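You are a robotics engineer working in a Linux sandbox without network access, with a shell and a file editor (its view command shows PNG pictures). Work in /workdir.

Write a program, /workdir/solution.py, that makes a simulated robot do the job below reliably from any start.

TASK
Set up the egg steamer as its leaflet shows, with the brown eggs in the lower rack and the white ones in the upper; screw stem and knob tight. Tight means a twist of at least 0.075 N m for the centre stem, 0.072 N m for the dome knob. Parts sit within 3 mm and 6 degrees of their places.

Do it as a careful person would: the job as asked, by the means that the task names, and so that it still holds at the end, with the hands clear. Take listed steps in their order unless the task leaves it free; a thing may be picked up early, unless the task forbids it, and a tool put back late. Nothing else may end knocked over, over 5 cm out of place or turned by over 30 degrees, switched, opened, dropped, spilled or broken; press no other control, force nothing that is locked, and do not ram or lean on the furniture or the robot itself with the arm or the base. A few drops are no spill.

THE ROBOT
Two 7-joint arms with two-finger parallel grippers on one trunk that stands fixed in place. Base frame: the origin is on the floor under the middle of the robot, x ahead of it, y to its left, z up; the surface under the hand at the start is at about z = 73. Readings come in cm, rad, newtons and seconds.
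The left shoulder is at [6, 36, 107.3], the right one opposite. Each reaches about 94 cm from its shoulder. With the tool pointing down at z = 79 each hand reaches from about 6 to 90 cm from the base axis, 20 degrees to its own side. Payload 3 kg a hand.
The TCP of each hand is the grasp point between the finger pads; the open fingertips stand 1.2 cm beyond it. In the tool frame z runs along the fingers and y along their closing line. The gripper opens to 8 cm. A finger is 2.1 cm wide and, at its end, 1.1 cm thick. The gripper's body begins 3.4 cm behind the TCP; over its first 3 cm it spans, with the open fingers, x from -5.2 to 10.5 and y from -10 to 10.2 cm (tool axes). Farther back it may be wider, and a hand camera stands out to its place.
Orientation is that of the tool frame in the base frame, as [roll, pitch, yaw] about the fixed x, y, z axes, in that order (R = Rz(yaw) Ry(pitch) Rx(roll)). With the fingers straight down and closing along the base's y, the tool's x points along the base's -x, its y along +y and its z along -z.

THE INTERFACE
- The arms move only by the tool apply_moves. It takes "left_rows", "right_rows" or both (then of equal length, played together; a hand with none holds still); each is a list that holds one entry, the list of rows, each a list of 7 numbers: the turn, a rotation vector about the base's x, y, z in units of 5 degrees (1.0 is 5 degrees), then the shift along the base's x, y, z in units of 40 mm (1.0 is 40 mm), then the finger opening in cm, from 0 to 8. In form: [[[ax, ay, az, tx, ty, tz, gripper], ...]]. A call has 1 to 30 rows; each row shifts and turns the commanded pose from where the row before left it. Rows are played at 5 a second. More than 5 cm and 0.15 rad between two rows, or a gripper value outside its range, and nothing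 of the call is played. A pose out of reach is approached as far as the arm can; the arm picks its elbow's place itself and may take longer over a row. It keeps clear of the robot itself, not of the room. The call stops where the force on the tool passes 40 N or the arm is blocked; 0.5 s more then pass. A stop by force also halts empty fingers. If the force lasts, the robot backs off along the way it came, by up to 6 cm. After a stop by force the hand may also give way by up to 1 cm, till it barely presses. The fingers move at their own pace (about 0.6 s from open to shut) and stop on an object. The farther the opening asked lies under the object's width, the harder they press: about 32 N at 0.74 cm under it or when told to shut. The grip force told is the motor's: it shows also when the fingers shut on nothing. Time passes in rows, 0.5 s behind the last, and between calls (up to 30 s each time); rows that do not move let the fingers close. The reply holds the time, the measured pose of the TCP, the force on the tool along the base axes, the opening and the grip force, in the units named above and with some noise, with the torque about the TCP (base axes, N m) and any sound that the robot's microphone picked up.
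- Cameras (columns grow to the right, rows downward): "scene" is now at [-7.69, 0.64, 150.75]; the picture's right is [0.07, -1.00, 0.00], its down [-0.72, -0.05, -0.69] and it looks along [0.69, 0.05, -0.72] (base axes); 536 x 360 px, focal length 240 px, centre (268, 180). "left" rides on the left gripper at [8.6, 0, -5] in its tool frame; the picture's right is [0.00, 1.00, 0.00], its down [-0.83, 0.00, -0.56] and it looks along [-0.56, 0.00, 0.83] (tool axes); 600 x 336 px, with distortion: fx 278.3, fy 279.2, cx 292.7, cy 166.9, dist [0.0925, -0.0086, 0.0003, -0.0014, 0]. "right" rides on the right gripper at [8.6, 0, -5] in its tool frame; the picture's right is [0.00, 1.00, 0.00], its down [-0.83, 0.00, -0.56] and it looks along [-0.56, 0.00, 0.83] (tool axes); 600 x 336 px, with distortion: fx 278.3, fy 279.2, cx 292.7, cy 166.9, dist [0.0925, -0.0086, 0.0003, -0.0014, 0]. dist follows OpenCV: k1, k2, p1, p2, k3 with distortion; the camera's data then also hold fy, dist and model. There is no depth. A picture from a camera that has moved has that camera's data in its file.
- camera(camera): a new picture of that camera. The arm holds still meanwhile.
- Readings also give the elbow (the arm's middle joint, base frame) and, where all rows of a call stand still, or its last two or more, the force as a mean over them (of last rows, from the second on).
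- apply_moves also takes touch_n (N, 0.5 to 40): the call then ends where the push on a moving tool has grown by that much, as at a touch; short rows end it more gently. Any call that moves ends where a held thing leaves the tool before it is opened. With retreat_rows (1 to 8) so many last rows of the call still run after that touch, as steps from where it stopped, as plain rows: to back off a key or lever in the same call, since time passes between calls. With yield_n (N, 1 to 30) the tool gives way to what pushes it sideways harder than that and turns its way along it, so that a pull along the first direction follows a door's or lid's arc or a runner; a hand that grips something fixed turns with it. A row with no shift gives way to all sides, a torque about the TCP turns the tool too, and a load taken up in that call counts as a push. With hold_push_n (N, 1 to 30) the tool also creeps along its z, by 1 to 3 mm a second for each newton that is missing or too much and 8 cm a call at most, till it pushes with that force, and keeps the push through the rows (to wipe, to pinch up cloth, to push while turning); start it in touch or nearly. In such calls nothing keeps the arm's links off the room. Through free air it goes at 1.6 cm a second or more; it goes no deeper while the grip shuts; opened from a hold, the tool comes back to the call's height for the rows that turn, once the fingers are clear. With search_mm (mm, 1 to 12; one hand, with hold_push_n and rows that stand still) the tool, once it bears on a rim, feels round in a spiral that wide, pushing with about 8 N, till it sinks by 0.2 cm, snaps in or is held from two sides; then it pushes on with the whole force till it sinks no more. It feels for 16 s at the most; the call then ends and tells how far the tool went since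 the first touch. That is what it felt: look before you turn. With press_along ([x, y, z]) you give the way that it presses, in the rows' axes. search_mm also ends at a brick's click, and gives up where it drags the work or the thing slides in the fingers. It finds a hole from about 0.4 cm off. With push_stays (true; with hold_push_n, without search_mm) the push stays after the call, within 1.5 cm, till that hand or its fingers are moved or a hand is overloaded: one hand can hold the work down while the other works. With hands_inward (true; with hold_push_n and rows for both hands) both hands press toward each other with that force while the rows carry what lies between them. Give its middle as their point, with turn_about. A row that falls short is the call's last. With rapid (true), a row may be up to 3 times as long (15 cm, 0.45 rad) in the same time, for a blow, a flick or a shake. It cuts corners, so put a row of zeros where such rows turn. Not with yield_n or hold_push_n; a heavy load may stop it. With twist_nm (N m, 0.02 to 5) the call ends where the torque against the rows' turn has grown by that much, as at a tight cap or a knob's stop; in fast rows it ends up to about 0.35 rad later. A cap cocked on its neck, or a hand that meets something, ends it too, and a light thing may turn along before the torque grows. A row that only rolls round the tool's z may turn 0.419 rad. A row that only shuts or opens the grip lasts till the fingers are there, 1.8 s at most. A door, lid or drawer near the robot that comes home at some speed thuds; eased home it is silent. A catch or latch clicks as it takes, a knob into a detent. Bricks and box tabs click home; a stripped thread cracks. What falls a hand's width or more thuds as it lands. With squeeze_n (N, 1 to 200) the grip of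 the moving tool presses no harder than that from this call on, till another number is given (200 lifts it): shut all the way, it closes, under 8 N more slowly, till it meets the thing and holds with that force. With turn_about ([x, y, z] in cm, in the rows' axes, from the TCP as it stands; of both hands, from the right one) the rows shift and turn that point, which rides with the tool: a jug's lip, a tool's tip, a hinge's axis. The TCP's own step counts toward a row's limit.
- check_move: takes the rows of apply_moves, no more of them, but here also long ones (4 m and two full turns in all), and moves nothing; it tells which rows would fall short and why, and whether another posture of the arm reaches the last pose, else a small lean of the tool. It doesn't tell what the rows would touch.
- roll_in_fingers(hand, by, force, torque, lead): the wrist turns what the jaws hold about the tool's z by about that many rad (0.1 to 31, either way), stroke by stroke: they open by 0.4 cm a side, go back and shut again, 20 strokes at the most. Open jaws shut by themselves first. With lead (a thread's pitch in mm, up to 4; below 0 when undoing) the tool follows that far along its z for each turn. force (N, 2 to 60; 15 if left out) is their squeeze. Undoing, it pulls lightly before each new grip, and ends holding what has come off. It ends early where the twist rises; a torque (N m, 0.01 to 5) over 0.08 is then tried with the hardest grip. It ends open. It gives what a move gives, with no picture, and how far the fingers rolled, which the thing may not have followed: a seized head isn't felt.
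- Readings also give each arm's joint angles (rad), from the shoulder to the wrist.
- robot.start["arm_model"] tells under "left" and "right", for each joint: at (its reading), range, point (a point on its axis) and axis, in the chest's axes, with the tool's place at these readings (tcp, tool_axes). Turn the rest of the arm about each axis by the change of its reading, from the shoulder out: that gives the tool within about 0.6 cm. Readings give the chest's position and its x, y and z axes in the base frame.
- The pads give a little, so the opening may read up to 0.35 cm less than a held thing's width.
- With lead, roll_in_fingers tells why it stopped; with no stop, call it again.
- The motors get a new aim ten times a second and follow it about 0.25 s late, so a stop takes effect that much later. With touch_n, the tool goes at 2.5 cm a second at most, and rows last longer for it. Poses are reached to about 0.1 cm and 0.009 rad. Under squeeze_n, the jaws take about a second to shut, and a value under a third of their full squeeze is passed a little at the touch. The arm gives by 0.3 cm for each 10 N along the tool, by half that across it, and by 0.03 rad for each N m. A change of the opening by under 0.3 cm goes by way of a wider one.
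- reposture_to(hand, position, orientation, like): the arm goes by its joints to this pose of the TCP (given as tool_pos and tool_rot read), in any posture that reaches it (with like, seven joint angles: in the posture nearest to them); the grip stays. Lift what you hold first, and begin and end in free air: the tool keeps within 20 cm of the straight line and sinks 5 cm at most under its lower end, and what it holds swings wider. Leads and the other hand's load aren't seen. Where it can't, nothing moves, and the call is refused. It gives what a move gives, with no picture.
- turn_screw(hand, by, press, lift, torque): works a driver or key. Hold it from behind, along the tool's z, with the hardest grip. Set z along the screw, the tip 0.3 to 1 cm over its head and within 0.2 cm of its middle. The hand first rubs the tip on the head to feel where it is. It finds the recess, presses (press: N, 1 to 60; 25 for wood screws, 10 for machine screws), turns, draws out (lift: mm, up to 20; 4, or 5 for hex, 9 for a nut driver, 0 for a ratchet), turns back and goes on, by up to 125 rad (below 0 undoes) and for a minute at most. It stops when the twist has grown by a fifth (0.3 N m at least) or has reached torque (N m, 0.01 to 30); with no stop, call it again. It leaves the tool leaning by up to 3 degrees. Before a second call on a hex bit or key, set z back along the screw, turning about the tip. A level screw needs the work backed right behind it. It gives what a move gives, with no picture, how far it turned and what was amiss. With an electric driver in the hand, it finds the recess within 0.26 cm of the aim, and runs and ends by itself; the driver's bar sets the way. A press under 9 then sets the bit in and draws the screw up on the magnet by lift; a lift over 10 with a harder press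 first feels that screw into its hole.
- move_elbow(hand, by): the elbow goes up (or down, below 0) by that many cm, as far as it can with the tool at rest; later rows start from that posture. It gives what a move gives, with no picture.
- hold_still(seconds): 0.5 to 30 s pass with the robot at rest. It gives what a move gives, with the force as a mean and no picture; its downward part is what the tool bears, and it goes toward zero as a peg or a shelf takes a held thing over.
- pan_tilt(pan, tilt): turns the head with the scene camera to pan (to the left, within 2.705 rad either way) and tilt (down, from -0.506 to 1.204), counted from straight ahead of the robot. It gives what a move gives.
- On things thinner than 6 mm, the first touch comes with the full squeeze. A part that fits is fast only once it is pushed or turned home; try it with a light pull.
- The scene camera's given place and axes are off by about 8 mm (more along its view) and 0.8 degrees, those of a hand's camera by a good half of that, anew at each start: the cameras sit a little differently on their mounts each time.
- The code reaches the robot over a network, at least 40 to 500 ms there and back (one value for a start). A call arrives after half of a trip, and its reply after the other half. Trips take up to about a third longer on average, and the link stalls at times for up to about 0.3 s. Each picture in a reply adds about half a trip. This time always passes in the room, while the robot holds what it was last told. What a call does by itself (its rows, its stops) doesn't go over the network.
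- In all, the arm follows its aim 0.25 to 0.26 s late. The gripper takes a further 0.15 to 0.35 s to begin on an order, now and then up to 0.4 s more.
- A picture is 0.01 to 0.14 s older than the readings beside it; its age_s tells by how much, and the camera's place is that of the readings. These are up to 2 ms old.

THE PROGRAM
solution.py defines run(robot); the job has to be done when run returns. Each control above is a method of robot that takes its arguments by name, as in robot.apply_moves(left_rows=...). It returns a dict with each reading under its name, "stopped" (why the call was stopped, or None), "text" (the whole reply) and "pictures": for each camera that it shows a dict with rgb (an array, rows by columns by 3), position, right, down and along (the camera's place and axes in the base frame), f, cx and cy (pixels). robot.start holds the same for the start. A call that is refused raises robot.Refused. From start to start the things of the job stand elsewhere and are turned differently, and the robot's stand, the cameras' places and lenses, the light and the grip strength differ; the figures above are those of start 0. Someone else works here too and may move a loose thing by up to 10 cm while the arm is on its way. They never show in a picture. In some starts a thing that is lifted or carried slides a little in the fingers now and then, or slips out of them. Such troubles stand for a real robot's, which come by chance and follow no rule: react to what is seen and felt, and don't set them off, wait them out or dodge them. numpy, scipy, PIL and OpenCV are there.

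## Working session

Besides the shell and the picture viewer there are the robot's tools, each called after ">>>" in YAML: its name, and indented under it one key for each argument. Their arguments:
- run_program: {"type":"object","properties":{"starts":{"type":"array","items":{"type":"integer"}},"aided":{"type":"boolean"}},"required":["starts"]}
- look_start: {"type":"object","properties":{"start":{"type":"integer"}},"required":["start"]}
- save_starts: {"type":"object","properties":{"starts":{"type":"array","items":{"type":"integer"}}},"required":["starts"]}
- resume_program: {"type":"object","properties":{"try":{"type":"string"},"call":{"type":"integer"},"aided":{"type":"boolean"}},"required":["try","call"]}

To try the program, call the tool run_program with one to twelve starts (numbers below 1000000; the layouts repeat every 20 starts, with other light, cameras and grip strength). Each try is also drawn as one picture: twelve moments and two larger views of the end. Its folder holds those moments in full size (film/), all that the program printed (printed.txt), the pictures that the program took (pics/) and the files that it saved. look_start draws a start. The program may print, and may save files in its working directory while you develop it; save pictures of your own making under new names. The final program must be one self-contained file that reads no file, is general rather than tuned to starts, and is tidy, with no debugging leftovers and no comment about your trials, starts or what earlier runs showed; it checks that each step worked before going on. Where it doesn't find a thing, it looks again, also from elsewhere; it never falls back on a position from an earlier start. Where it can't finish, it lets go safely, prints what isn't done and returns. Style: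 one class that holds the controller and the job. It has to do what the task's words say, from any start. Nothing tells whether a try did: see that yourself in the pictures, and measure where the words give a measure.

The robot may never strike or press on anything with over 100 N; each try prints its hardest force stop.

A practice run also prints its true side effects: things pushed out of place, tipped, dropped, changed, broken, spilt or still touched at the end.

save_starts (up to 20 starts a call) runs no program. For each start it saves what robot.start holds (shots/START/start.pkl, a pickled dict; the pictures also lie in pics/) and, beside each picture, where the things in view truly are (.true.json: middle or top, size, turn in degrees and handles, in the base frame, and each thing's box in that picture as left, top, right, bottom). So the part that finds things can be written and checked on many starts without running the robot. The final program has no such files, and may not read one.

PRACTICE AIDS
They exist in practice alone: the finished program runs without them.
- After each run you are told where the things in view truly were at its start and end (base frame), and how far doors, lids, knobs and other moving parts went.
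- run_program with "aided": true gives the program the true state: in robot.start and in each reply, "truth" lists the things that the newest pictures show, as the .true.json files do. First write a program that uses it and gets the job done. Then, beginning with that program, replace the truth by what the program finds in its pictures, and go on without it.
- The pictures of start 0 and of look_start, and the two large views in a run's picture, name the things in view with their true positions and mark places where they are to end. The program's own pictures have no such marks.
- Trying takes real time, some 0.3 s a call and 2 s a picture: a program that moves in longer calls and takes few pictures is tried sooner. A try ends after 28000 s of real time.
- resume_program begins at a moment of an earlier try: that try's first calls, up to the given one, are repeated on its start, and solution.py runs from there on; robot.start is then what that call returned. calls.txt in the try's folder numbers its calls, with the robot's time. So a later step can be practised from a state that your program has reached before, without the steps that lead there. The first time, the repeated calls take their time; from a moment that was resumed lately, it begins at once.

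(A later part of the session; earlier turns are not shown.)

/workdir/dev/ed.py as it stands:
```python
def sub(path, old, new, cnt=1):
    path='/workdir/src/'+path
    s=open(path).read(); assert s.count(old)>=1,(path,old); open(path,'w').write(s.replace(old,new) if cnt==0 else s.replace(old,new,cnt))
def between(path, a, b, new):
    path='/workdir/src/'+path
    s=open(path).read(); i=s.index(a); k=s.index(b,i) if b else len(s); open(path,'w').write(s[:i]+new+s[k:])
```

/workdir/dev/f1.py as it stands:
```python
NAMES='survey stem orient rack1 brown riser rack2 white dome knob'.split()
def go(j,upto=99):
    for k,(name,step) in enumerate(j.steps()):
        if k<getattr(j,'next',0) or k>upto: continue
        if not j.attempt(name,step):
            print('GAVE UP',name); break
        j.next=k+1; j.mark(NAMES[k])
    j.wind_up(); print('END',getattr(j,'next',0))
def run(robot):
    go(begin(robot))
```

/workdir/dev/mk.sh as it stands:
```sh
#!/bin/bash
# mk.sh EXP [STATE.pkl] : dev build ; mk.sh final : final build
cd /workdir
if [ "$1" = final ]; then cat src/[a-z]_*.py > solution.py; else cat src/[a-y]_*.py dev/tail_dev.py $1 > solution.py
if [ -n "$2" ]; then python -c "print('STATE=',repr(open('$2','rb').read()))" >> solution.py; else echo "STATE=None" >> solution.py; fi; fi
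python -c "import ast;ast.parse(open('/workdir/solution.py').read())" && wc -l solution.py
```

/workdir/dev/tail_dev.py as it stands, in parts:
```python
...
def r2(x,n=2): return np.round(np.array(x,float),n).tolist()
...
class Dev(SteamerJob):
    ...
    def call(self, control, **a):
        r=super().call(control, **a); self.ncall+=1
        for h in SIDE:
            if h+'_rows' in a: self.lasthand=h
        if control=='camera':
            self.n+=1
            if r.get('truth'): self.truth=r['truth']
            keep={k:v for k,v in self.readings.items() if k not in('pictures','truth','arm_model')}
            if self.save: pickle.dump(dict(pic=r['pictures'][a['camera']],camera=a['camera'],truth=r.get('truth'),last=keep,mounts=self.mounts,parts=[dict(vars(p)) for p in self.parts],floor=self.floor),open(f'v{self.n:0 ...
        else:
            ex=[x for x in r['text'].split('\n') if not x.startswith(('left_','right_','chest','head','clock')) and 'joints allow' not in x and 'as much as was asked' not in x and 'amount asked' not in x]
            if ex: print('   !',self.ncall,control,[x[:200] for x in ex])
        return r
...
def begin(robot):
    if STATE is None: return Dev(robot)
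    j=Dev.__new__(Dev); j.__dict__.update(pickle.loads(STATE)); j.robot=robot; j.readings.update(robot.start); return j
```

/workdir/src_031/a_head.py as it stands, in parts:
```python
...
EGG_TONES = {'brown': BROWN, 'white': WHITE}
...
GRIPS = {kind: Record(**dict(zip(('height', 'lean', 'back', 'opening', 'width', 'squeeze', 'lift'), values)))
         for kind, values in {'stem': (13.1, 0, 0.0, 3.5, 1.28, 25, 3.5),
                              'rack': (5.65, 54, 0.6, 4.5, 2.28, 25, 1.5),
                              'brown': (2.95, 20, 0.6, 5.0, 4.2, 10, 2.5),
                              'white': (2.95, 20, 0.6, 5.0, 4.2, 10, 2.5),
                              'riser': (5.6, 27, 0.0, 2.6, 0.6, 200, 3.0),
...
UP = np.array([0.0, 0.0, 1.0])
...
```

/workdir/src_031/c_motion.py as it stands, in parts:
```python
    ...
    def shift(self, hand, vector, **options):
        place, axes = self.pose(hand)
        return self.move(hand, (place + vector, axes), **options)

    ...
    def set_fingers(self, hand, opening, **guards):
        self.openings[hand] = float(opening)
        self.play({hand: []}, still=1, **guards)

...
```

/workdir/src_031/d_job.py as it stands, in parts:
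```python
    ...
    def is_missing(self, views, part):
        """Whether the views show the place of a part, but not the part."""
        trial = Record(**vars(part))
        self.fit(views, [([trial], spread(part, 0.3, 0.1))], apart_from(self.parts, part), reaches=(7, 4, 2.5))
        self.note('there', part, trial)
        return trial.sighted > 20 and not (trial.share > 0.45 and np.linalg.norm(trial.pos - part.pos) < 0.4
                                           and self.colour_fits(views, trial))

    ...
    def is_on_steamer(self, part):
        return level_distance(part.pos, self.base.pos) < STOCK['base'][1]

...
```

```bash
cd /workdir && grep -E "Setback|inspect|there|===|!|pull|twist|home|slow|tilt [0-9.]+ 0" runs/031_start23/printed.txt | cut -c1-165
```

```text
=== survey done at call 18 t 19.7 cpu 34 q [0.5, 0.0, -0.0, 2.3, -0.1, 0.7, 0.9] [0.0, -0.1, 0.2, 2.5, 0.1, 0.7, -0.3]
[20 v13 t54] there stem d [-0.03, 0.08, 0.03] tilt 0.0 yaw 0 sh 0.84/104 err[-0.0, 0.1, 0.0] T(tilt 0 yaw 0 foot 74.5)
[45 v17 t103] pull 4.967 0 h 4.97 p [69.01, 4.52, 92.04] yaw -216 F [0.9, 0.3, -0.8] Mz 0.0 w 1.3 28.0
[78 v17 t178] home 0.0 False  p [68.97, 4.49, 91.91] yaw -16 F [0.1, -2.7, 0.9] Mz 0.09 w 1.28 28.2
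[88 v17 t192] twist -0.01 0  p [69.07, 4.65, 91.95] yaw 44 F [0.5, 0.1, 0.0] Mz -0.04 w 1.3 28.8
[89 v17 t194] slow 0.0 True  p [69.07, 4.64, 91.95] yaw 43 F [0.8, -0.8, 0.1] Mz -0.08 w 1.3 27.9
[96 v19 t202] inspect stem True [-0.06, 0.05, 0.08] tilt 0.2 yaw -0 sh 0.85/210 err[-0.0, 0.2, 0.0] T(tilt 0 yaw -2 foot 78.8) | base [68.84, 4.52, 74.19] err[0.0, 0
=== stem done at call 96 t 202.1 cpu 37 q [0.4, 0.6, 0.1, 1.5, -0.0, 1.1, -0.0] [0.1, 0.1, 0.3, 2.2, 0.5, 0.6, -1.2]
=== orient done at call 99 t 209.0 cpu 37 q [0.5, 0.2, -0.0, 2.3, -0.2, 0.5, 0.5] [-0.2, -0.0, -0.0, 2.3, -0.0, 0.9, -0.2]
[102 v21 t217] there rack d [0.04, -0.01, 0.01] tilt 0.0 yaw -0 sh 0.68/634 err[-0.1, 0.1, -0.0] T(tilt 0 yaw 0 foot 74.2)
[131 v27 t276] inspect rack True [-0.04, -0.04, 0.01] tilt 0.2 yaw -3 sh 0.70/895 err[-0.0, 0.0, -0.0] T(tilt 0 yaw -3 foot 79.2) | base [68.83, 4.46, 74.19] err[0.0
=== rack1 done at call 131 t 276.5 cpu 43 q [0.4, -0.1, -0.2, 2.2, 0.5, 0.8, -1.2] [0.7, 0.6, -0.1, 1.8, 2.4, 0.2, -2.5]
[134 v28 t293] there brown d [0.02, 0.1, 0.06] tilt 0.0 yaw 0 sh 0.90/93 err[-0.1, 0.1, -0.0] T(tilt 0 yaw 0 foot 74.6)
[153 v30 t341] there brown d [0.08, 0.06, 0.02] tilt 0.0 yaw 0 sh 0.97/91 err[-0.1, 0.1, -0.0] T(tilt 0 yaw 0 foot 74.6)
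[173 v32 t390] there brown d [-0.05, -0.14, 0.07] tilt 0.0 yaw 0 sh 0.98/99 err[-0.1, 0.1, -0.0] T(tilt 0 yaw 0 foot 74.6)
[192 v34 t429] there brown d [-0.05, -0.09, 0.04] tilt 0.0 yaw 0 sh 1.00/99 err[-0.0, 0.1, -0.0] T(tilt 0 yaw 0 foot 74.6)
[215 v38 t473] inspect brown True [0.03, 0.03, 0.1] tilt 1.7 yaw -38 sh 1.00/209 err[-0.1, 0.1, 0.1] T(tilt 1 yaw -37 foot 78.1) | base [68.81, 4.45, 74.17] err[0.0,
[215 v38 t473] inspect brown True [0.03, -0.04, 0.1] tilt 1.4 yaw 12 sh 0.95/198 err[-0.1, 0.1, 0.1] T(tilt 1 yaw 12 foot 78.1) | base [68.8, 4.45, 74.18] err[0.0, 0
[215 v38 t473] inspect brown True [-0.02, -0.03, 0.04] tilt 1.6 yaw -65 sh 0.90/121 err[-0.1, -0.0, 0.0] T(tilt 1 yaw -66 foot 78.1) | base [68.8, 4.45, 74.18] err[0
[215 v38 t473] inspect brown True [-0.04, 0.01, 0.09] tilt 1.5 yaw 35 sh 0.98/158 err[-0.1, 0.1, 0.1] T(tilt 2 yaw 36 foot 78.1) | base [68.8, 4.45, 74.18] err[0.0, 
=== brown done at call 215 t 473.1 cpu 76 q [0.6, -0.1, -0.7, 2.3, -0.1, 0.9, -0.2] [1.1, 0.8, -0.5, 1.3, 0.3, 1.2, 1.4]
[218 v39 t490] there riser d [0.16, -0.21, 0.15] tilt 0.0 yaw -0 sh 0.05/201 err[0.6, 5.7, 0.0] T(tilt 0 yaw -2 foot 74.2)
[224 v42 t500] there riser d [-0.07, -0.17, -0.05] tilt 0.0 yaw -0 sh 0.02/766 err[0.6, 5.7, 0.0] T(tilt 0 yaw -2 foot 74.2)
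Setback at "put the riser ring on": the riser is not where it was
=== setback224 done at call 224 t 500.5 cpu 77 q [0.9, 0.5, -0.8, 2.0, 0.4, 0.8, 0.7] [0.7, -0.1, -0.9, 2.3, -0.1, 0.9, -0.1]
[230 v45 t513] there rack d [0.0, 0.0, 0.0] tilt 0.0 yaw -0 sh 0.00/0 err[-0.1, 0.1, -0.0] T(tilt 0 yaw 0 foot 74.2)
[230 v45 t513] there riser d [-0.04, -0.19, -0.02] tilt 0.0 yaw -0 sh 0.02/764 err[0.6, 5.7, 0.0] T(tilt 0 yaw -2 foot 74.2)
[230 v45 t513] there dome d [0.03, 0.03, -0.02] tilt 0.0 yaw 0 sh 1.00/77 err[-0.0, 0.1, 0.0] T(tilt 0 yaw 0 foot 74.2)
[230 v45 t513] there white d [0.0, 0.0, 0.0] tilt 0.0 yaw 0 sh 0.00/0 err[-0.1, 0.1, -0.0] T(tilt 0 yaw 0 foot 74.6)
[230 v45 t513] there white d [0.0, 0.0, 0.0] tilt 0.0 yaw -0 sh 0.00/0 err[-0.1, 0.1, -0.0] T(tilt 0 yaw 0 foot 74.6)
[230 v45 t513] there white d [0.0, 0.0, 0.0] tilt 0.0 yaw 0 sh 0.00/0 err[-0.1, 0.1, -0.0] T(tilt 0 yaw 0 foot 74.6)
[230 v45 t513] there white d [0.0, 0.0, 0.0] tilt 0.0 yaw 0 sh 0.00/0 err[-0.1, 0.1, -0.0] T(tilt 0 yaw 0 foot 74.6)
[230 v45 t513] there knob d [0.03, 0.08, 0.01] tilt 0.0 yaw 0 sh 1.00/41 err[-0.0, 0.1, -0.0] T(tilt 0 yaw 0 foot 74.2)
[232 v46 t519] there riser d [0.23, -0.01, -0.16] tilt 0.2 yaw 0 sh 0.56/204 err[0.0, 0.1, 0.1] T(tilt 0 yaw -2 foot 74.2)
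[240 v48 t536] tilt 13.0 0 h 23.69 p [68.89, 11.69, 104.72] yaw -0 F [-0.4, 0.1, -1.4] Mz -0.01 w 0.73 28.6
[258 v54 t566] inspect riser True [0.05, 0.03, -0.01] tilt 0.1 yaw 29 sh 0.70/392 err[-0.0, 0.2, 0.0] T(tilt 0 yaw 26 foot 79.2) | base [68.84, 4.55, 74.18] err[0.0,
=== riser done at call 258 t 566.0 cpu 84 q [0.8, 0.4, -0.4, 2.3, -0.2, -0.2, 0.7] [1.2, -0.0, -0.8, 2.1, 0.4, 0.7, -1.1]
[262 v55 t580] there rack d [0.09, 0.02, 0.01] tilt 0.0 yaw -0 sh 0.69/656 err[-0.1, 0.1, -0.0] T(tilt 0 yaw 0 foot 74.2)
[283 v59 t628] inspect rack True [0.04, -0.01, -0.02] tilt 0.4 yaw -3 sh 0.72/928 err[-0.0, 0.0, -0.0] T(tilt 0 yaw -3 foot 85.6) | base [68.85, 4.46, 74.21] err[0.0
=== rack2 done at call 283 t 627.9 cpu 88 q [-0.0, -0.1, 0.2, 2.2, 0.5, 0.8, -1.3] [0.9, 0.5, -0.3, 1.8, 2.2, 0.2, -2.2]
[286 v60 t641] there white d [0.06, 0.07, 0.04] tilt 0.0 yaw 0 sh 0.98/93 err[-0.1, 0.1, -0.0] T(tilt 0 yaw 0 foot 74.6)
[305 v62 t686] there white d [0.07, 0.07, 0.04] tilt 0.0 yaw 0 sh 0.97/93 err[-0.1, 0.1, -0.0] T(tilt 0 yaw 0 foot 74.6)
[322 v64 t727] there white d [-0.01, -0.0, -0.0] tilt 0.0 yaw 0 sh 0.91/99 err[-0.1, 0.1, -0.0] T(tilt 0 yaw 0 foot 74.6)
[341 v66 t768] there white d [-0.03, -0.02, 0.02] tilt 0.0 yaw -0 sh 0.91/97 err[-0.1, 0.1, -0.0] T(tilt 0 yaw 0 foot 74.6)
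[364 v70 t812] inspect white True [-0.14, 0.02, 0.05] tilt 1.4 yaw -70 sh 0.90/126 err[-0.1, 0.1, 0.1] T(tilt 2 yaw -69 foot 84.5) | base [68.8, 4.49, 74.21] err[-0.
[364 v70 t812] inspect white True [0.01, 0.04, 0.12] tilt 3.0 yaw -3 sh 0.92/204 err[-0.1, 0.0, 0.1] T(tilt 2 yaw -3 foot 84.5) | base [68.79, 4.48, 74.22] err[-0.0,
[364 v70 t812] inspect white True [-0.06, -0.08, 0.1] tilt 1.7 yaw -3 sh 0.88/199 err[-0.1, 0.0, 0.1] T(tilt 1 yaw -2 foot 84.5) | base [68.79, 4.49, 74.22] err[-0.0
[364 v70 t812] inspect white True [-0.08, 0.09, 0.07] tilt 2.0 yaw 70 sh 0.92/157 err[-0.1, 0.1, 0.1] T(tilt 2 yaw 69 foot 84.5) | base [68.79, 4.48, 74.22] err[-0.0
=== white done at call 364 t 811.9 cpu 118 q [0.1, -0.0, -0.3, 2.3, -0.0, 0.9, -0.2] [1.1, 0.8, -0.7, 1.2, 0.4, 1.3, 1.4]
[368 v71 t835] there dome d [0.02, 0.02, -0.04] tilt 0.0 yaw -0 sh 1.00/53 err[-0.0, 0.1, 0.0] T(tilt 0 yaw 0 foot 74.2)
[392 v77 t882] inspect dome True [0.01, -0.1, -0.09] tilt 0.0 yaw -1 sh 1.00/75 err[-0.0, 0.1, 0.0] T(tilt 0 yaw 0 foot 85.6) | base [68.86, 4.49, 74.24] err[0.1, 0.
=== dome done at call 392 t 882.1 cpu 124 q [0.4, 0.5, 0.0, 1.5, -0.0, 1.1, -0.0] [0.5, -0.0, -0.1, 2.1, 0.4, 0.8, -1.1]
[394 v78 t890] there knob d [0.08, 0.04, 0.0] tilt 0.0 yaw 0 sh 0.46/69 err[-0.0, 0.1, -0.0] T(tilt 0 yaw 0 foot 74.2)
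[416 v80 t937] pull 20.114 0 h 20.11 p [68.84, 4.43, 95.87] yaw -218 F [-0.2, -0.7, -0.4] Mz -0.01 w 3.12 16.2
[482 v80 t1075] home 0.0 True  p [68.93, 4.43, 95.49] yaw 1 F [0.3, 0.6, 0.9] Mz -0.09 w 3.14 16.3
[492 v80 t1089] twist -0.015 0  p [68.87, 4.53, 95.58] yaw 62 F [1.2, -0.7, -1.1] Mz -0.03 w 3.08 15.7
[493 v80 t1092] slow 0.0 True  p [68.85, 4.47, 95.56] yaw 55 F [1.2, -0.3, 0.3] Mz -0.11 w 3.01 16.3
[500 v82 t1100] inspect knob True [-0.01, 0.04, -0.11] tilt 0.0 yaw -0 sh 0.97/94 err[0.0, 0.1, -0.1] T(tilt 0 yaw -35 foot 93.9) | base [68.82, 4.5, 74.24] err[0.0,
=== knob done at call 500 t 1099.8 cpu 130 q [0.4, 0.5, 0.1, 1.5, -0.1, 1.2, -0.0] [0.5, -0.0, -0.1, 2.1, 0.4, 0.8, -1.1]
```

```bash
cd /workdir && python - <<'EOF'
exec(open('dev/ed.py').read())
sub('d_job.py',"trial.share > 0.45 and np.linalg.norm","trial.share > 0.4 and np.linalg.norm")
EOF
cat dev/f1.py | sed '/^def run/,$d' > dev/f3.py; cat >> dev/f3.py <<'EOF'
_lift=Dev.lift; _inspect=Dev.inspect
rng=np.random.default_rng()
dropped={}; redo={}
def lift(self):
    k=self.grip.part.kind
    dropped[k]=dropped.get(k,0)+1
    if dropped[k]==1 and not self.is_on_steamer(self.grip.part):
        h=self.grip.hand; up=rng.uniform(1.8,2.5)
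        self.shift(h,up*UP,step=0.5)
        self.grip=None
        self.set_fingers(h,GRIPS[k].width+0.9)
        print('INJECT drop',k,up)
        raise RuntimeError('injected drop')
    _lift(self)
def inspect(self,views,part,play=0.0):
    seen=_inspect(self,views,part,play)
    k=part.kind
    if k in('rack','brown','white','dome'):
        if k not in redo and (k not in EGG_TONES or rng.random()<0.4): redo[k]=(part,part.tries)
        if k in redo and redo[k][0] is part and part.tries==redo[k][1]:
            part.placed=False; print('INJECT redo',k,r2(part.pos))
    return seen
Dev.lift=lift; Dev.inspect=inspect
def run(robot):
    go(begin(robot))
EOF
dev/mk.sh dev/f3.py
```

```text
1455 solution.py
```

>>> run_program:
  starts: [26,27]
  aided: true

```text
start 26: the program ran to its end; ended at 1546 s after 728 calls; force stops 1, the hardest at 40 N; side effects: none; picture: runs/032_start26/film.png
truly, at the start (base frame, cm): steamer base middle [69.0, 4.5, 77.0], turned -90.0 degrees; egg rack middle [72.4, -28.3, 77.4], turned -90.0 degrees; brown egg middle [53.5, -8.9, 77.4], turned -90.0 degrees; brown egg middle [60.5, -8.9, 77.4], turned -90.0 degrees; brown egg middle [67.5, -8.9, 77.4], turned -90.0 degrees; brown egg middle [74.5, -8.9, 77.4], turned -90.0 degrees; egg rack middle [55.6, -28.3, 77.4], turned -90.0 degrees; white egg middle [53.5, -15.7, 77.4], turned -90.0 degrees; white egg middle [60.5, -15.7, 77.4], turned -90.0 degrees; white egg middle [67.5, -15.7, 77.4], turned -90.0 degrees; white egg middle [74.5, -15.7, 77.4], turned -90.0 degrees; riser ring middle [72.6, 36.0, 77.7], turned -90.0 degrees; steamer dome middle [55.4, 36.0, 78.3], turned -90.0 degrees; centre stem middle [70.0, 19.5, 82.5], turned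 -90.0 degrees; dome knob middle [59.0, 19.5, 75.2], turned -90.0 degrees; pulp egg holder middle [64.0, -12.3, 75.1], turned -90.0 degrees
truly, at the end (base frame, cm): steamer base middle [69.1, 4.6, 77.0], turned -91.0 degrees; egg rack middle [69.2, 4.6, 88.8], turned -93.0 degrees; brown egg middle [72.2, 7.5, 80.9], turned -160.0 degrees; brown egg middle [66.2, 7.7, 80.9], turned -91.0 degrees; brown egg middle [72.0, 1.6, 80.9], turned -55.0 degrees; brown egg middle [66.0, 1.7, 80.9], turned -118.0 degrees; egg rack middle [69.1, 4.6, 82.4], turned -91.0 degrees; white egg middle [72.3, 7.4, 87.3], turned -160.0 degrees; white egg middle [66.3, 7.7, 87.3], turned -91.0 degrees; white egg middle [72.0, 1.5, 87.3], turned -20.0 degrees; white egg middle [66.0, 1.8, 87.3], turned -92.0 degrees; riser ring middle [69.1, 4.6, 82.7], turned -64.0 degrees; steamer dome middle [69.1, 4.5, 89.7], turned -90.0 degrees; dome knob middle [69.1, 4.6, 94.9], turned -118.0 degrees; mill top nut middle [75.0, -51.3, 73.8], turned -90.0 degrees; pepper mill head middle [79.5, -45.2, 74.7], turned -90.0 degrees
roke 240.201 False  p [69.15, 4.62, 95.52] yaw -232 F [0.4, 0.4, -0.1] Mz -0.03 w 3.04 6.8
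   ! 700 apply_moves ['stops so far: 1, the hardest at 40 N']
   ! 701 apply_moves ['stops so far: 1, the hardest at 40 N']
   ! 702 apply_moves ['stops so far: 1, the hardest at 40 N']
   ! 703 apply_moves ['stops so far: 1, the hardest at 40 N']
[703 v131 t1504] stroke 239.685 True  p [69.14, 4.63, 95.58] yaw -36 F [0.9, 0.7, 0.1] Mz 0.01 w 3.16 4.3
   ! 704 apply_moves ['stops so far: 1, the hardest at 40 N']
   ! 705 apply_moves ['stops so far: 1, the hardest at 40 N']
   ! 706 apply_moves ['stops so far: 1, the hardest at 40 N']
   ! 707 apply_moves ['stops so far: 1, the hardest at 40 N']
   ! 708 apply_moves ['stops so far: 1, the hardest at 40 N']
   ! 709 apply_moves ['stops so far: 1, the hardest at 40 N']
   ! 710 apply_moves ['stops so far: 1, the hardest at 40 N']
[710 v131 t1516] home 0.0 True  p [69.11, 4.61, 95.56] yaw 6 F [0.1, 1.0, -0.1] Mz -0.07 w 3.14 16.5
   ! 711 apply_moves ['stops so far: 1, the hardest at 40 N']
   ! 712 apply_moves ['stops so far: 1, the hardest at 40 N']
   ! 713 apply_moves ['stops so far: 1, the hardest at 40 N']
   ! 714 apply_moves ['stops so far: 1, the hardest at 40 N']
   ! 715 hold_still ['stops so far: 1, the hardest at 40 N']
   ! 716 hold_still ['stops so far: 1, the hardest at 40 N']
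   ! 717 hold_still ['stops so far: 1, the hardest at 40 N']
   ! 718 hold_still ['stops so far: 1, the hardest at 40 N']
[718 v131 t1528] twist 0.028 0  p [69.14, 4.6, 95.55] yaw 66 F [0.9, 0.0, -0.6] Mz 0.04 w 3.05 16.2
   ! 719 apply_moves ['stops so far: 1, the hardest at 40 N']
[719 v131 t1529] slow 0.0 True  p [69.14, 4.6, 95.55] yaw 66 F [0.2, 0.0, 0.8] Mz -0.08 w 3.03 16.6
   ! 720 apply_moves ['stops so far: 1, the hardest at 40 N']
   ! 721 apply_moves ['stops so far: 1, the hardest at 40 N']
   ! 722 apply_moves ['stops so far: 1, the hardest at 40 N']
   ! 723 apply_moves ['stops so far: 1, the hardest at 40 N']
   ! 724 apply_moves ['stops so far: 1, the hardest at 40 N']
[726 v133 t1537] inspect knob True [0.02, 0.06, -0.11] tilt 0.0 yaw -0 sh 0.99/92 err[0.0, 0.0, -0.0] T(tilt 0 yaw -28 foot 93.9) | base [69.1, 4.58, 74.28] err[0.0, -0.0, 0.1] T(tilt 0 yaw -1 foot 74.2)
=== knob done at call 726 t 1536.8 cpu 180 q [0.1, 0.6, 0.5, 1.4, -0.3, 1.2, 0.1] [0.6, -0.0, -0.2, 2.1, 0.4, 0.8, -1.1]
   ! 727 apply_moves ['stops so far: 1, the hardest at 40 N']
   ! 728 apply_moves ['stops so far: 1, the hardest at 40 N']
END 10

start 27: the program ran to its end; ended at 1423 s after 765 calls; force stops 0; side effects: none; picture: runs/032_start27/film.png
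truly, at the start (base frame, cm): steamer base middle [69.0, 4.5, 77.0], turned -90.0 degrees; egg rack middle [72.4, -28.3, 77.4], turned -90.0 degrees; brown egg middle [53.5, -8.9, 77.4], turned -90.0 degrees; brown egg middle [60.5, -8.9, 77.4], turned -90.0 degrees; brown egg middle [67.5, -8.9, 77.4], turned -90.0 degrees; brown egg middle [74.5, -8.9, 77.4], turned -90.0 degrees; egg rack middle [55.6, -28.3, 77.4], turned -90.0 degrees; white egg middle [53.5, -15.7, 77.4], turned -90.0 degrees; white egg middle [60.5, -15.7, 77.4], turned -90.0 degrees; white egg middle [67.5, -15.7, 77.4], turned -90.0 degrees; white egg middle [74.5, -15.7, 77.4], turned -90.0 degrees; riser ring middle [72.6, 36.0, 77.7], turned -90.0 degrees; steamer dome middle [55.4, 36.0, 78.3], turned -90.0 degrees; centre stem middle [70.0, 19.5, 82.5], turned -90.0 degrees; dome knob middle [59.0, 19.5, 75.2], turned -90.0 degrees; pulp egg holder middle [64.0, -12.3, 75.1], turned -90.0 degrees
truly, at the end (base frame, cm): steamer base middle [69.1, 4.5, 77.0], turned -102.0 degrees; egg rack middle [69.1, 4.5, 88.8], turned -101.0 degrees; brown egg middle [72.6, 6.8, 80.9], turned -159.0 degrees; brown egg middle [66.7, 8.1, 80.9], turned -111.0 degrees; brown egg middle [71.3, 1.0, 80.9], turned -51.0 degrees; brown egg middle [65.5, 2.2, 80.9], turned -133.0 degrees; egg rack middle [69.0, 4.5, 82.4], turned -102.0 degrees; white egg middle [72.7, 6.8, 87.3], turned -159.0 degrees; white egg middle [66.8, 8.0, 87.3], turned -102.0 degrees; white egg middle [71.5, 1.0, 87.3], turned -20.0 degrees; white egg middle [65.6, 2.2, 87.3], turned -100.0 degrees; riser ring middle [69.1, 4.5, 82.7], turned -67.0 degrees; steamer dome middle [69.2, 4.5, 89.7], turned -90.0 degrees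; dome knob middle [69.1, 4.5, 94.9], turned -120.0 degrees; mill top nut middle [75.0, -51.3, 73.8], turned -90.0 degrees; pepper mill head middle [79.5, -45.2, 74.7], turned -90.0 degrees
ilt 0.0 yaw 0 sh 0.62/73 err[-0.1, 0.0, 0.0] T(tilt 0 yaw 0 foot 74.2)
[659 v136 t1234] took 0.0 knob  p [59.01, 19.56, 75.79] yaw -30 F [0.6, -0.5, -0.1] Mz -0.02 w 3.12 16.7
[665 v138 t1242] load knob d [0.01, 0.01, -0.03] tilt 0.4 yaw 0 sh 0.85/54 err[0.0, 0.0, -0.1] T(tilt 0 yaw 0 foot 96.3) | base [69.08, 4.54, 74.26] 0.67
[668 v138 t1249] lower 19.7 True h 20.20 p [69.01, 4.56, 96.07] yaw -30 F [1.8, -3.0, 0.1] Mz 0.02 w 3.12 16.7
[669 v138 t1252] press 0.0 0 h 20.20 p [69.03, 4.53, 96.07] yaw -30 F [-1.5, -0.8, 3.4] Mz -0.02 w 3.12 17.1
[671 v138 t1256] press 0.0 0 h 20.23 p [69.06, 4.47, 96.1] yaw 65 F [-0.1, -1.4, 4.6] Mz 0.02 w 3.12 17.0
[673 v138 t1262] first 0.0 0 h 20.07 p [69.1, 4.49, 95.94] yaw -232 F [0.4, -0.8, 3.0] Mz 0.01 w 3.14 5.7
[675 v138 t1265] pull 20.069 0 h 20.08 p [69.09, 4.49, 95.95] yaw -232 F [-0.3, -0.2, -0.5] Mz -0.01 w 3.11 19.8
[682 v138 t1278] stroke 243.524 False  p [69.08, 4.54, 95.84] yaw 125 F [0.8, -4.2, -0.4] Mz -0.06 w 3.18 3.8
[689 v138 t1290] stroke 241.404 False  p [69.09, 4.46, 95.8] yaw 124 F [-0.5, 1.1, 0.2] Mz -0.02 w 3.04 5.0
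[696 v138 t1305] stroke 240.373 False  p [69.02, 4.53, 95.67] yaw 124 F [3.9, -2.2, -0.2] Mz -0.01 w 3.16 4.5
[703 v138 t1318] stroke 240.717 False  p [69.05, 4.52, 95.67] yaw 124 F [-0.2, -0.7, 0.3] Mz -0.02 w 3.15 4.2
[710 v138 t1333] stroke 240.488 False  p [69.03, 4.59, 95.56] yaw 124 F [-0.3, -2.4, 0.7] Mz 0.0 w 3.02 4.7
[717 v138 t1347] stroke 240.602 False  p [69.1, 4.51, 95.49] yaw 124 F [-1.2, 0.1, -0.1] Mz -0.01 w 3.15 4.3
[724 v138 t1359] stroke 240.373 False  p [69.1, 4.51, 95.58] yaw 124 F [-0.7, -2.2, -1.1] Mz -0.03 w 3.17 4.9
[731 v138 t1372] stroke 240.889 False  p [69.06, 4.58, 95.63] yaw 124 F [-1.3, -1.0, -0.8] Mz 0.01 w 3.03 4.7
[738 v138 t1383] stroke 240.602 True  p [69.05, 4.56, 95.52] yaw -37 F [-0.9, 0.0, 0.2] Mz 0.03 w 3.16 3.7
[745 v138 t1396] home 0.0 True  p [69.04, 4.54, 95.44] yaw 3 F [-0.5, -1.0, 0.4] Mz -0.1 w 3.13 16.3
[755 v138 t1407] twist -0.032 0  p [69.08, 4.58, 95.59] yaw 64 F [-0.8, 2.5, 0.2] Mz -0.07 w 3.01 15.4
[756 v138 t1408] slow 0.0 True  p [69.08, 4.57, 95.59] yaw 61 F [-0.5, -0.3, 0.3] Mz -0.15 w 3.01 15.5
[763 v140 t1415] inspect knob True [-0.02, 0.01, -0.1] tilt 0.0 yaw -0 sh 1.00/99 err[-0.0, 0.1, -0.0] T(tilt 0 yaw -30 foot 93.9) | base [69.07, 4.54, 74.26] err[-0.0, 0.0, 0.1] T(tilt 0 yaw -12 foot 74.2)
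=== knob done at call 763 t 1414.8 cpu 191 q [-0.0, 0.6, 0.6, 1.4, -0.4, 1.2, 0.1] [0.9, -0.0, -0.5, 2.1, 0.4, 0.8, -1.0]
END 10
```

```bash
cd /workdir; sed -i "s/and 'amount asked' not in x\]/and 'amount asked' not in x and 'stops so far' not in x]/" dev/tail_dev.py; grep -v "stops so far: 1, the hardest at 40 N'\]$" runs/032_start26/printed.txt | grep -vE "stroke|sh 0.00/0" | grep -E "Setback|INJECT|found|inspect|===|!|took|pull" | cut -c1-230
```

```text
=== survey done at call 18 t 17.6 cpu 32 q [0.4, 0.0, 0.1, 2.4, -0.1, 0.7, 1.0] [-0.0, -0.1, 0.2, 2.5, 0.1, 0.7, -0.3]
[25 v13 t60] took 0.0 stem  p [69.99, 19.55, 87.66] yaw -30 F [0.3, 0.1, 0.5] Mz 0.01 w 1.31 20.8
INJECT drop stem 1.8894904877925502
Setback at "screw the stem tight": injected drop
=== setback27 done at call 27 t 63.0 cpu 32 q [0.2, 0.5, 0.1, 1.8, -0.1, 0.8, -0.2] [-0.0, -0.1, 0.2, 2.5, 0.1, 0.7, -0.3]
[37 v16 t79] found stem False [69.99, 19.53, 74.69] tilt 0.0 yaw -0 sh 0.81/258 err[-0.0, 0.0, 0.2] T(tilt 0 yaw 0 foot 74.5) | base [68.96, 4.56, 74.25] err[-0.0, 0.1, 0.1] T(tilt 0 yaw 0 foot 74.2)
[41 v17 t90] took 0.0 stem  p [69.99, 19.58, 87.77] yaw -30 F [-0.2, 0.9, 0.0] Mz -0.02 w 1.28 21.4
[62 v21 t131] pull 4.847 0 h 4.86 p [69.01, 4.58, 92.37] yaw -220 F [-0.7, -0.5, -0.9] Mz 0.0 w 1.27 21.3
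[117 v23 t233] inspect stem True [-0.03, 0.03, 0.02] tilt 0.1 yaw 0 sh 0.91/209 err[0.0, 0.1, -0.0] T(tilt 0 yaw -1 foot 78.8) | base [69.12, 4.62, 74.23] err[0.0, 0.0, 0.1] T(tilt 0 yaw -1 foot 74.2)
=== stem done at call 117 t 232.7 cpu 37 q [0.4, 0.6, 0.1, 1.5, -0.1, 1.1, -0.0] [0.1, 0.1, 0.3, 2.2, 0.5, 0.6, -1.2]
=== orient done at call 120 t 239.4 cpu 37 q [0.5, 0.2, 0.1, 2.3, -0.2, 0.5, 0.5] [-0.2, -0.0, 0.0, 2.3, 0.0, 0.9, -0.2]
[128 v25 t258] took 0.0 rack  p [55.13, -28.62, 80.29] yaw 46 F [0.1, 0.0, -0.1] Mz 0.01 w 2.29 21.1
INJECT drop rack 2.4828624140479185
Setback at "put the lower rack in": injected drop
=== setback130 done at call 130 t 260.8 cpu 38 q [0.1, -0.0, -0.3, 2.3, -0.0, 0.9, -0.2] [0.1, 0.3, -0.1, 2.5, 2.1, 0.7, -2.8]
[139 v28 t274] found rack False [55.42, -28.18, 74.21] tilt 0.0 yaw 0 sh 0.78/1485 err[-0.1, 0.0, 0.0] T(tilt 0 yaw 0 foot 74.2) | base [69.12, 4.59, 74.22] err[0.0, -0.0, 0.1] T(tilt 0 yaw -1 foot 74.2)
[146 v29 t294] took 0.0 rack  p [55.11, -28.49, 80.29] yaw 46 F [-0.4, 0.5, 0.8] Mz 0.0 w 2.3 21.0
[165 v33 t336] inspect rack True [-0.03, -0.08, -0.04] tilt 0.2 yaw -2 sh 0.68/908 err[-0.1, 0.0, -0.0] T(tilt 0 yaw -2 foot 79.2) | base [69.08, 4.6, 74.22] err[-0.0, 0.0, 0.1] T(tilt 0 yaw -1 foot 74.2)
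INJECT redo rack [69.05, 4.53, 79.17]
Setback at "put the lower rack in": the rack does not sit well
=== setback165 done at call 165 t 336.2 cpu 45 q [0.3, -0.1, -0.2, 2.2, 0.5, 0.8, -1.3] [-0.4, 1.0, 1.0, 1.8, -2.4, 0.2, 1.5]
[173 v36 t354] inspect rack True [-0.01, -0.06, 0.02] tilt 0.1 yaw -2 sh 0.81/1412 err[0.0, 0.1, 0.0] T(tilt 0 yaw -2 foot 79.2) | base [69.12, 4.61, 74.23] err[0.0, 0.0, 0.1] T(tilt 0 yaw -1 foot 74.2)
INJECT redo rack [69.11, 4.56, 79.24]
[177 v37 t368] took 0.0 rack  p [68.83, 4.92, 85.27] yaw -45 F [0.2, 0.3, 0.7] Mz 0.0 w 2.28 21.9
[197 v41 t412] inspect rack True [0.0, 0.07, 0.01] tilt 0.1 yaw -1 sh 0.71/930 err[-0.0, 0.0, 0.1] T(tilt 0 yaw -1 foot 79.2) | base [69.17, 4.63, 74.24] err[0.1, 0.0, 0.1] T(tilt 0 yaw -1 foot 74.2)
=== rack1 done at call 197 t 412.4 cpu 51 q [-0.0, 0.7, 0.3, 2.2, -0.6, -0.5, 0.0] [0.4, -0.0, -0.0, 2.1, 0.5, 0.8, -1.1]
[205 v42 t434] took 0.0 brown  p [53.33, -8.69, 78.1] yaw -45 F [-0.2, 0.2, -0.1] Mz 0.03 w 4.06 10.5
INJECT drop brown 2.1254271445042536
Setback at "put the brown eggs in": injected drop
=== setback207 done at call 207 t 436.9 cpu 55 q [0.6, 0.6, 0.1, 2.0, -0.3, 0.1, 0.2] [0.0, -0.0, -0.2, 2.3, -0.0, 0.9, -0.2]
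[217 v45 t455] found brown False [53.33, -8.96, 74.62] tilt 0.8 yaw -0 sh 1.00/177 err[-0.0, -0.0, 0.0] T(tilt 0 yaw 0 foot 74.6) | base [69.17, 4.63, 74.24] err[0.1, 0.0, 0.1] T(tilt 0 yaw -1 foot 74.2)
[223 v46 t477] took 0.0 brown  p [53.17, -8.86, 78.17] yaw -45 F [0.0, 0.3, 0.3] Mz 0.0 w 4.08 8.6
[241 v48 t521] took 0.0 brown  p [60.3, -8.7, 78.12] yaw -45 F [0.6, 0.3, 0.1] Mz -0.01 w 4.07 10.0
[261 v50 t566] took 0.0 brown  p [67.37, -9.07, 78.14] yaw 80 F [0.2, 0.3, -0.2] Mz 0.0 w 4.1 10.0
[279 v52 t602] took 0.0 brown  p [74.41, -9.07, 78.12] yaw 70 F [0.0, 0.4, 0.2] Mz 0.01 w 4.11 10.1
[297 v56 t634] inspect brown True [-0.0, -0.0, 0.08] tilt 0.5 yaw -26 sh 0.99/193 err[-0.0, -0.0, 0.1] T(tilt 0 yaw -26 foot 78.2) | base [69.06, 4.55, 74.2] err[-0.0, -0.1, 0.0] T(tilt 0 yaw -1 foot 74.2)
[297 v56 t634] inspect brown True [-0.01, -0.06, 0.1] tilt 0.5 yaw -2 sh 1.00/190 err[-0.0, -0.0, 0.1] T(tilt 0 yaw -2 foot 78.1) | base [69.06, 4.55, 74.2] err[-0.0, -0.1, 0.0] T(tilt 0 yaw -1 foot 74.2)
INJECT redo brown [66.08, 7.66, 78.21]
Setback at "put the brown eggs in": the brown does not sit well
=== setback297 done at call 297 t 634.4 cpu 80 q [-0.1, -0.0, -0.1, 2.3, 0.0, 0.9, -0.2] [0.9, 0.8, -0.4, 1.3, 0.2, 1.2, 1.5]
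[304 v59 t653] inspect brown True [-0.01, -0.08, 0.13] tilt 1.3 yaw -2 sh 0.96/172 err[0.0, -0.0, 0.2] T(tilt 0 yaw -2 foot 78.1) | base [69.09, 4.57, 74.22] err[-0.0, -0.0, 0.1] T(tilt 0 yaw -1 foot 74.2)
INJECT redo brown [66.2, 7.66, 78.26]
[311 v60 t671] took 0.0 brown  p [66.04, 7.86, 81.73] yaw -46 F [-0.3, -0.6, 0.0] Mz -0.01 w 4.06 9.7
[330 v64 t705] inspect brown True [-0.01, -0.0, 0.08] tilt 0.6 yaw -26 sh 1.00/195 err[-0.1, -0.0, 0.1] T(tilt 0 yaw -26 foot 78.2) | base [69.05, 4.56, 74.21] err[-0.1, -0.0, 0.1] T(tilt 0 yaw -1 foot 74.2)
[330 v64 t705] inspect brown True [0.0, -0.05, 0.1] tilt 0.5 yaw -2 sh 0.99/191 err[-0.1, -0.0, 0.1] T(tilt 1 yaw -1 foot 78.1) | base [69.05, 4.56, 74.21] err[-0.1, -0.0, 0.1] T(tilt 0 yaw -1 foot 74.2)
[330 v64 t705] inspect brown True [-0.06, -0.03, 0.07] tilt 1.6 yaw 34 sh 0.95/143 err[-0.1, -0.1, 0.1] T(tilt 1 yaw 35 foot 78.1) | base [69.05, 4.56, 74.2] err[-0.1, -0.0, 0.1] T(tilt 0 yaw -1 foot 74.2)
[330 v64 t705] inspect brown True [-0.06, -0.08, 0.05] tilt 1.6 yaw -70 sh 0.98/121 err[-0.1, -0.1, 0.1] T(tilt 1 yaw -70 foot 78.1) | base [69.05, 4.56, 74.2] err[-0.0, -0.0, 0.1] T(tilt 0 yaw -1 foot 74.2)
=== brown done at call 330 t 705.1 cpu 94 q [-0.4, -0.0, 0.2, 2.3, 0.0, 0.9, -0.2] [1.0, 0.8, -0.5, 1.2, 0.3, 1.2, 1.4]
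[338 v65 t729] took 0.0 riser  p [76.16, 42.2, 79.88] yaw -30 F [0.0, 0.0, 0.3] Mz 0.08 w 0.81 20.9
INJECT drop riser 2.4751640577815537
Setback at "put the riser ring on": injected drop
=== setback340 done at call 340 t 732.1 cpu 95 q [-0.5, 0.8, 0.4, 1.8, 0.2, 0.2, -0.9] [0.7, -0.1, -0.9, 2.3, -0.1, 0.9, -0.2]
[349 v68 t746] found riser False [72.77, 36.8, 74.28] tilt 0.1 yaw 0 sh 0.66/768 err[-0.0, 0.0, 0.1] T(tilt 0 yaw -2 foot 74.2) | base [69.05, 4.56, 74.2] err[-0.0, -0.0, 0.1] T(tilt 0 yaw -1 foot 74.2)
[356 v69 t760] took 0.0 riser  p [76.38, 43.01, 79.89] yaw -30 F [0.9, 0.4, 0.9] Mz 0.06 w 0.82 21.1
[379 v77 t798] inspect riser True [-0.07, 0.04, -0.0] tilt 0.1 yaw 29 sh 0.70/385 err[-0.1, 0.1, 0.0] T(tilt 0 yaw 26 foot 79.2) | base [69.12, 4.63, 74.2] err[0.0, 0.0, 0.0] T(tilt 0 yaw -1 foot 74.2)
=== riser done at call 379 t 798.5 cpu 102 q [-0.0, 0.4, 0.3, 2.1, -1.7, 0.1, 1.9] [1.2, 0.0, -0.8, 2.1, 0.5, 0.8, -1.1]
[387 v78 t821] took 0.0 rack  p [71.93, -28.65, 80.22] yaw 46 F [0.1, 0.3, -0.2] Mz 0.02 w 2.26 20.9
[407 v82 t862] inspect rack True [0.03, 0.01, -0.02] tilt 0.3 yaw -2 sh 0.65/951 err[-0.0, -0.1, -0.0] T(tilt 0 yaw -2 foot 85.6) | base [69.06, 4.52, 74.18] err[-0.0, -0.1, 0.0] T(tilt 0 yaw -1 foot 74.2)
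=== rack2 done at call 407 t 862.0 cpu 106 q [0.3, -0.1, -0.1, 2.2, 0.5, 0.8, -1.3] [0.9, 0.5, -0.3, 1.8, 2.2, 0.2, -2.2]
[415 v83 t884] took 0.0 white  p [53.29, -15.48, 78.17] yaw -45 F [-0.3, 1.0, -0.2] Mz 0.01 w 4.06 9.7
INJECT drop white 2.3247991501812324
Setback at "put the white eggs in": injected drop
=== setback417 done at call 417 t 887.8 cpu 110 q [0.9, 0.7, -0.1, 1.8, 0.1, 0.2, -0.0] [0.7, -0.1, -0.9, 2.3, -0.1, 0.9, -0.2]
[427 v86 t907] found white False [53.45, -15.74, 74.62] tilt 0.6 yaw -0 sh 0.97/176 err[-0.1, -0.0, 0.0] T(tilt 0 yaw 0 foot 74.6) | base [69.06, 4.52, 74.18] err[-0.0, -0.1, 0.0] T(tilt 0 yaw -1 foot 74.2)
[435 v87 t930] took 0.0 white  p [53.34, -15.52, 78.13] yaw -45 F [-0.3, -0.3, -0.1] Mz -0.02 w 4.06 8.6
[454 v89 t973] took 0.0 white  p [60.31, -15.55, 78.13] yaw -45 F [0.4, 0.5, -0.6] Mz -0.02 w 4.05 8.2
[474 v91 t1017] took 0.0 white  p [67.31, -15.9, 78.16] yaw 45 F [1.0, -0.2, -0.9] Mz -0.01 w 4.04 10.3
[491 v93 t1054] took 0.0 white  p [74.3, -15.89, 78.15] yaw 45 F [-0.7, -0.2, 0.5] Mz 0.03 w 4.07 8.0
[509 v97 t1086] inspect white False [0.06, -0.09, 0.11] tilt 4.6 yaw -2 sh 0.93/196 err[-0.0, -0.1, 0.1] T(tilt 2 yaw -1 foot 84.5) | base [69.06, 4.57, 74.23] err[-0.0, -0.0, 0.1] T(tilt 0 yaw -1 foot 74.2)
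INJECT redo white [66.47, 7.57, 84.63]
Setback at "put the white eggs in": the white does not sit well
=== setback509 done at call 509 t 1086.2 cpu 132 q [0.3, -0.0, -0.5, 2.3, -0.0, 0.9, -0.2] [1.2, 0.8, -0.8, 1.1, 0.5, 1.4, 1.3]
[517 v100 t1108] inspect white True [0.03, -0.06, 0.09] tilt 0.9 yaw -2 sh 0.92/169 err[-0.0, 0.0, 0.1] T(tilt 2 yaw -1 foot 84.5) | base [69.09, 4.6, 74.28] err[-0.0, 0.0, 0.1] T(tilt 0 yaw -1 foot 74.2)
INJECT redo white [66.23, 7.67, 84.65]
[521 v101 t1124] took 0.0 white  p [66.1, 7.83, 88.14] yaw -47 F [-0.4, -0.3, 0.2] Mz 0.0 w 4.07 8.6
[538 v105 t1157] inspect white True [0.08, -0.08, 0.07] tilt 2.7 yaw -2 sh 0.90/187 err[-0.0, -0.1, 0.1] T(tilt 4 yaw -1 foot 84.4) | base [69.06, 4.53, 74.27] err[-0.0, -0.1, 0.1] T(tilt 0 yaw -1 foot 74.2)
[538 v105 t1157] inspect white True [0.03, 0.06, 0.1] tilt 2.1 yaw -2 sh 0.88/195 err[-0.1, 0.0, 0.1] T(tilt 1 yaw -2 foot 84.5) | base [69.05, 4.53, 74.27] err[-0.0, -0.1, 0.1] T(tilt 0 yaw -1 foot 74.2)
[538 v105 t1157] inspect white True [-0.04, -0.01, 0.07] tilt 1.4 yaw 70 sh 0.93/149 err[-0.1, 0.0, 0.1] T(tilt 0 yaw 69 foot 84.5) | base [69.06, 4.53, 74.27] err[-0.0, -0.1, 0.1] T(tilt 0 yaw -1 foot 74.2)
[538 v105 t1157] inspect white True [-0.0, -0.1, 0.02] tilt 0.9 yaw -70 sh 0.91/121 err[-0.1, -0.0, 0.1] T(tilt 3 yaw -70 foot 84.4) | base [69.06, 4.53, 74.27] err[-0.0, -0.1, 0.1] T(tilt 0 yaw -1 foot 74.2)
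=== white done at call 538 t 1157.1 cpu 153 q [0.1, -0.0, -0.3, 2.3, -0.0, 0.9, -0.2] [0.8, 0.7, -0.2, 1.2, 0.1, 1.3, 1.5]
[544 v106 t1183] took 0.0 dome  p [55.37, 36.02, 82.57] yaw -30 F [-0.1, -0.3, -0.2] Mz 0.01 w 2.76 21.0
INJECT drop dome 2.361046851106769
Setback at "put the dome on": injected drop
=== setback546 done at call 546 t 1186.6 cpu 153 q [0.2, 0.2, -0.2, 2.4, 0.1, 0.5, -0.6] [0.3, -0.0, -0.5, 2.3, -0.0, 0.9, -0.2]
[555 v109 t1200] found dome False [55.47, 36.02, 74.19] tilt 0.0 yaw 0 sh 0.97/129 err[-0.0, 0.0, 0.0] T(tilt 0 yaw 0 foot 74.2) | base [69.06, 4.53, 74.27] err[-0.0, -0.1, 0.1] T(tilt 0 yaw -1 foot 74.2)
[559 v110 t1210] took 0.0 dome  p [55.54, 35.99, 82.52] yaw -30 F [-0.6, 1.3, 0.4] Mz 0.03 w 2.75 20.8
   ! 572 apply_moves ['stops so far: 1, the hardest at 40 N', 'stopped in row 1 (left hand): the force on the tool passed its limit at 40 N (the readings are from after the stop); the commanded pose is now the measured one']
Setback at "put the dome on": stopped in row 1 (left hand): the force on the tool passed its limit at 40 N (the readings are from after the stop); the commanded pose is now the measured one
=== setback572 done at call 572 t 1239.8 cpu 158 q [0.3, 0.6, 0.2, 1.5, -0.2, 1.0, 0.0] [0.7, -0.0, -0.4, 2.1, 0.4, 0.8, -1.1]
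[582 v117 t1256] inspect dome True [-0.04, -0.05, -0.1] tilt 0.0 yaw 0 sh 1.00/107 err[-0.0, 0.0, 0.0] T(tilt 0 yaw 0 foot 85.6) | base [69.11, 4.57, 74.29] err[0.0, -0.0, 0.1] T(tilt 0 yaw -1 foot 74.2)
INJECT redo dome [69.08, 4.52, 85.59]
[589 v118 t1274] took 0.0 dome  p [69.09, 4.53, 93.99] yaw -30 F [1.1, 1.0, -0.4] Mz -0.01 w 2.74 21.2
[608 v124 t1310] inspect dome True [-0.02, -0.01, -0.11] tilt 0.1 yaw -0 sh 0.97/76 err[0.0, 0.0, 0.0] T(tilt 0 yaw 0 foot 85.6) | base [69.12, 4.56, 74.3] err[0.0, -0.0, 0.1] T(tilt 0 yaw -1 foot 74.2)
=== dome done at call 608 t 1310.3 cpu 170 q [0.2, 0.6, 0.3, 1.4, -0.2, 1.1, 0.0] [0.6, -0.0, -0.3, 2.1, 0.4, 0.8, -1.1]
[614 v125 t1326] took 0.0 knob  p [58.94, 19.48, 75.83] yaw -30 F [1.0, -0.8, 0.5] Mz -0.01 w 3.1 20.6
INJECT drop knob 2.419926260440533
Setback at "screw the knob tight": injected drop
=== setback616 done at call 616 t 1329.5 cpu 172 q [0.1, 0.5, 0.2, 2.2, -0.3, 0.4, -0.0] [0.6, -0.0, -0.3, 2.1, 0.4, 0.8, -1.1]
[626 v128 t1345] found knob False [58.93, 19.5, 74.2] tilt 0.0 yaw 0 sh 1.00/102 err[0.0, 0.0, -0.0] T(tilt 0 yaw -1 foot 74.2) | base [69.07, 4.6, 74.29] err[-0.0, -0.0, 0.1] T(tilt 0 yaw -1 foot 74.2)
[633 v129 t1362] took 0.0 knob  p [59.0, 19.48, 75.76] yaw -30 F [0.9, 0.9, 2.1] Mz 0.0 w 3.12 20.7
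[650 v131 t1398] pull 20.108 0 h 20.11 p [69.09, 4.7, 95.91] yaw -229 F [0.4, -1.1, -0.9] Mz 0.01 w 3.09 20.2
[726 v133 t1537] inspect knob True [0.02, 0.06, -0.11] tilt 0.0 yaw -0 sh 0.99/92 err[0.0, 0.0, -0.0] T(tilt 0 yaw -28 foot 93.9) | base [69.1, 4.58, 74.28] err[0.0, -0.0, 0.1] T(tilt 0 yaw -1 foot 74.2)
=== knob done at call 726 t 1536.8 cpu 180 q [0.1, 0.6, 0.5, 1.4, -0.3, 1.2, 0.1] [0.6, -0.0, -0.2, 2.1, 0.4, 0.8, -1.1]
```

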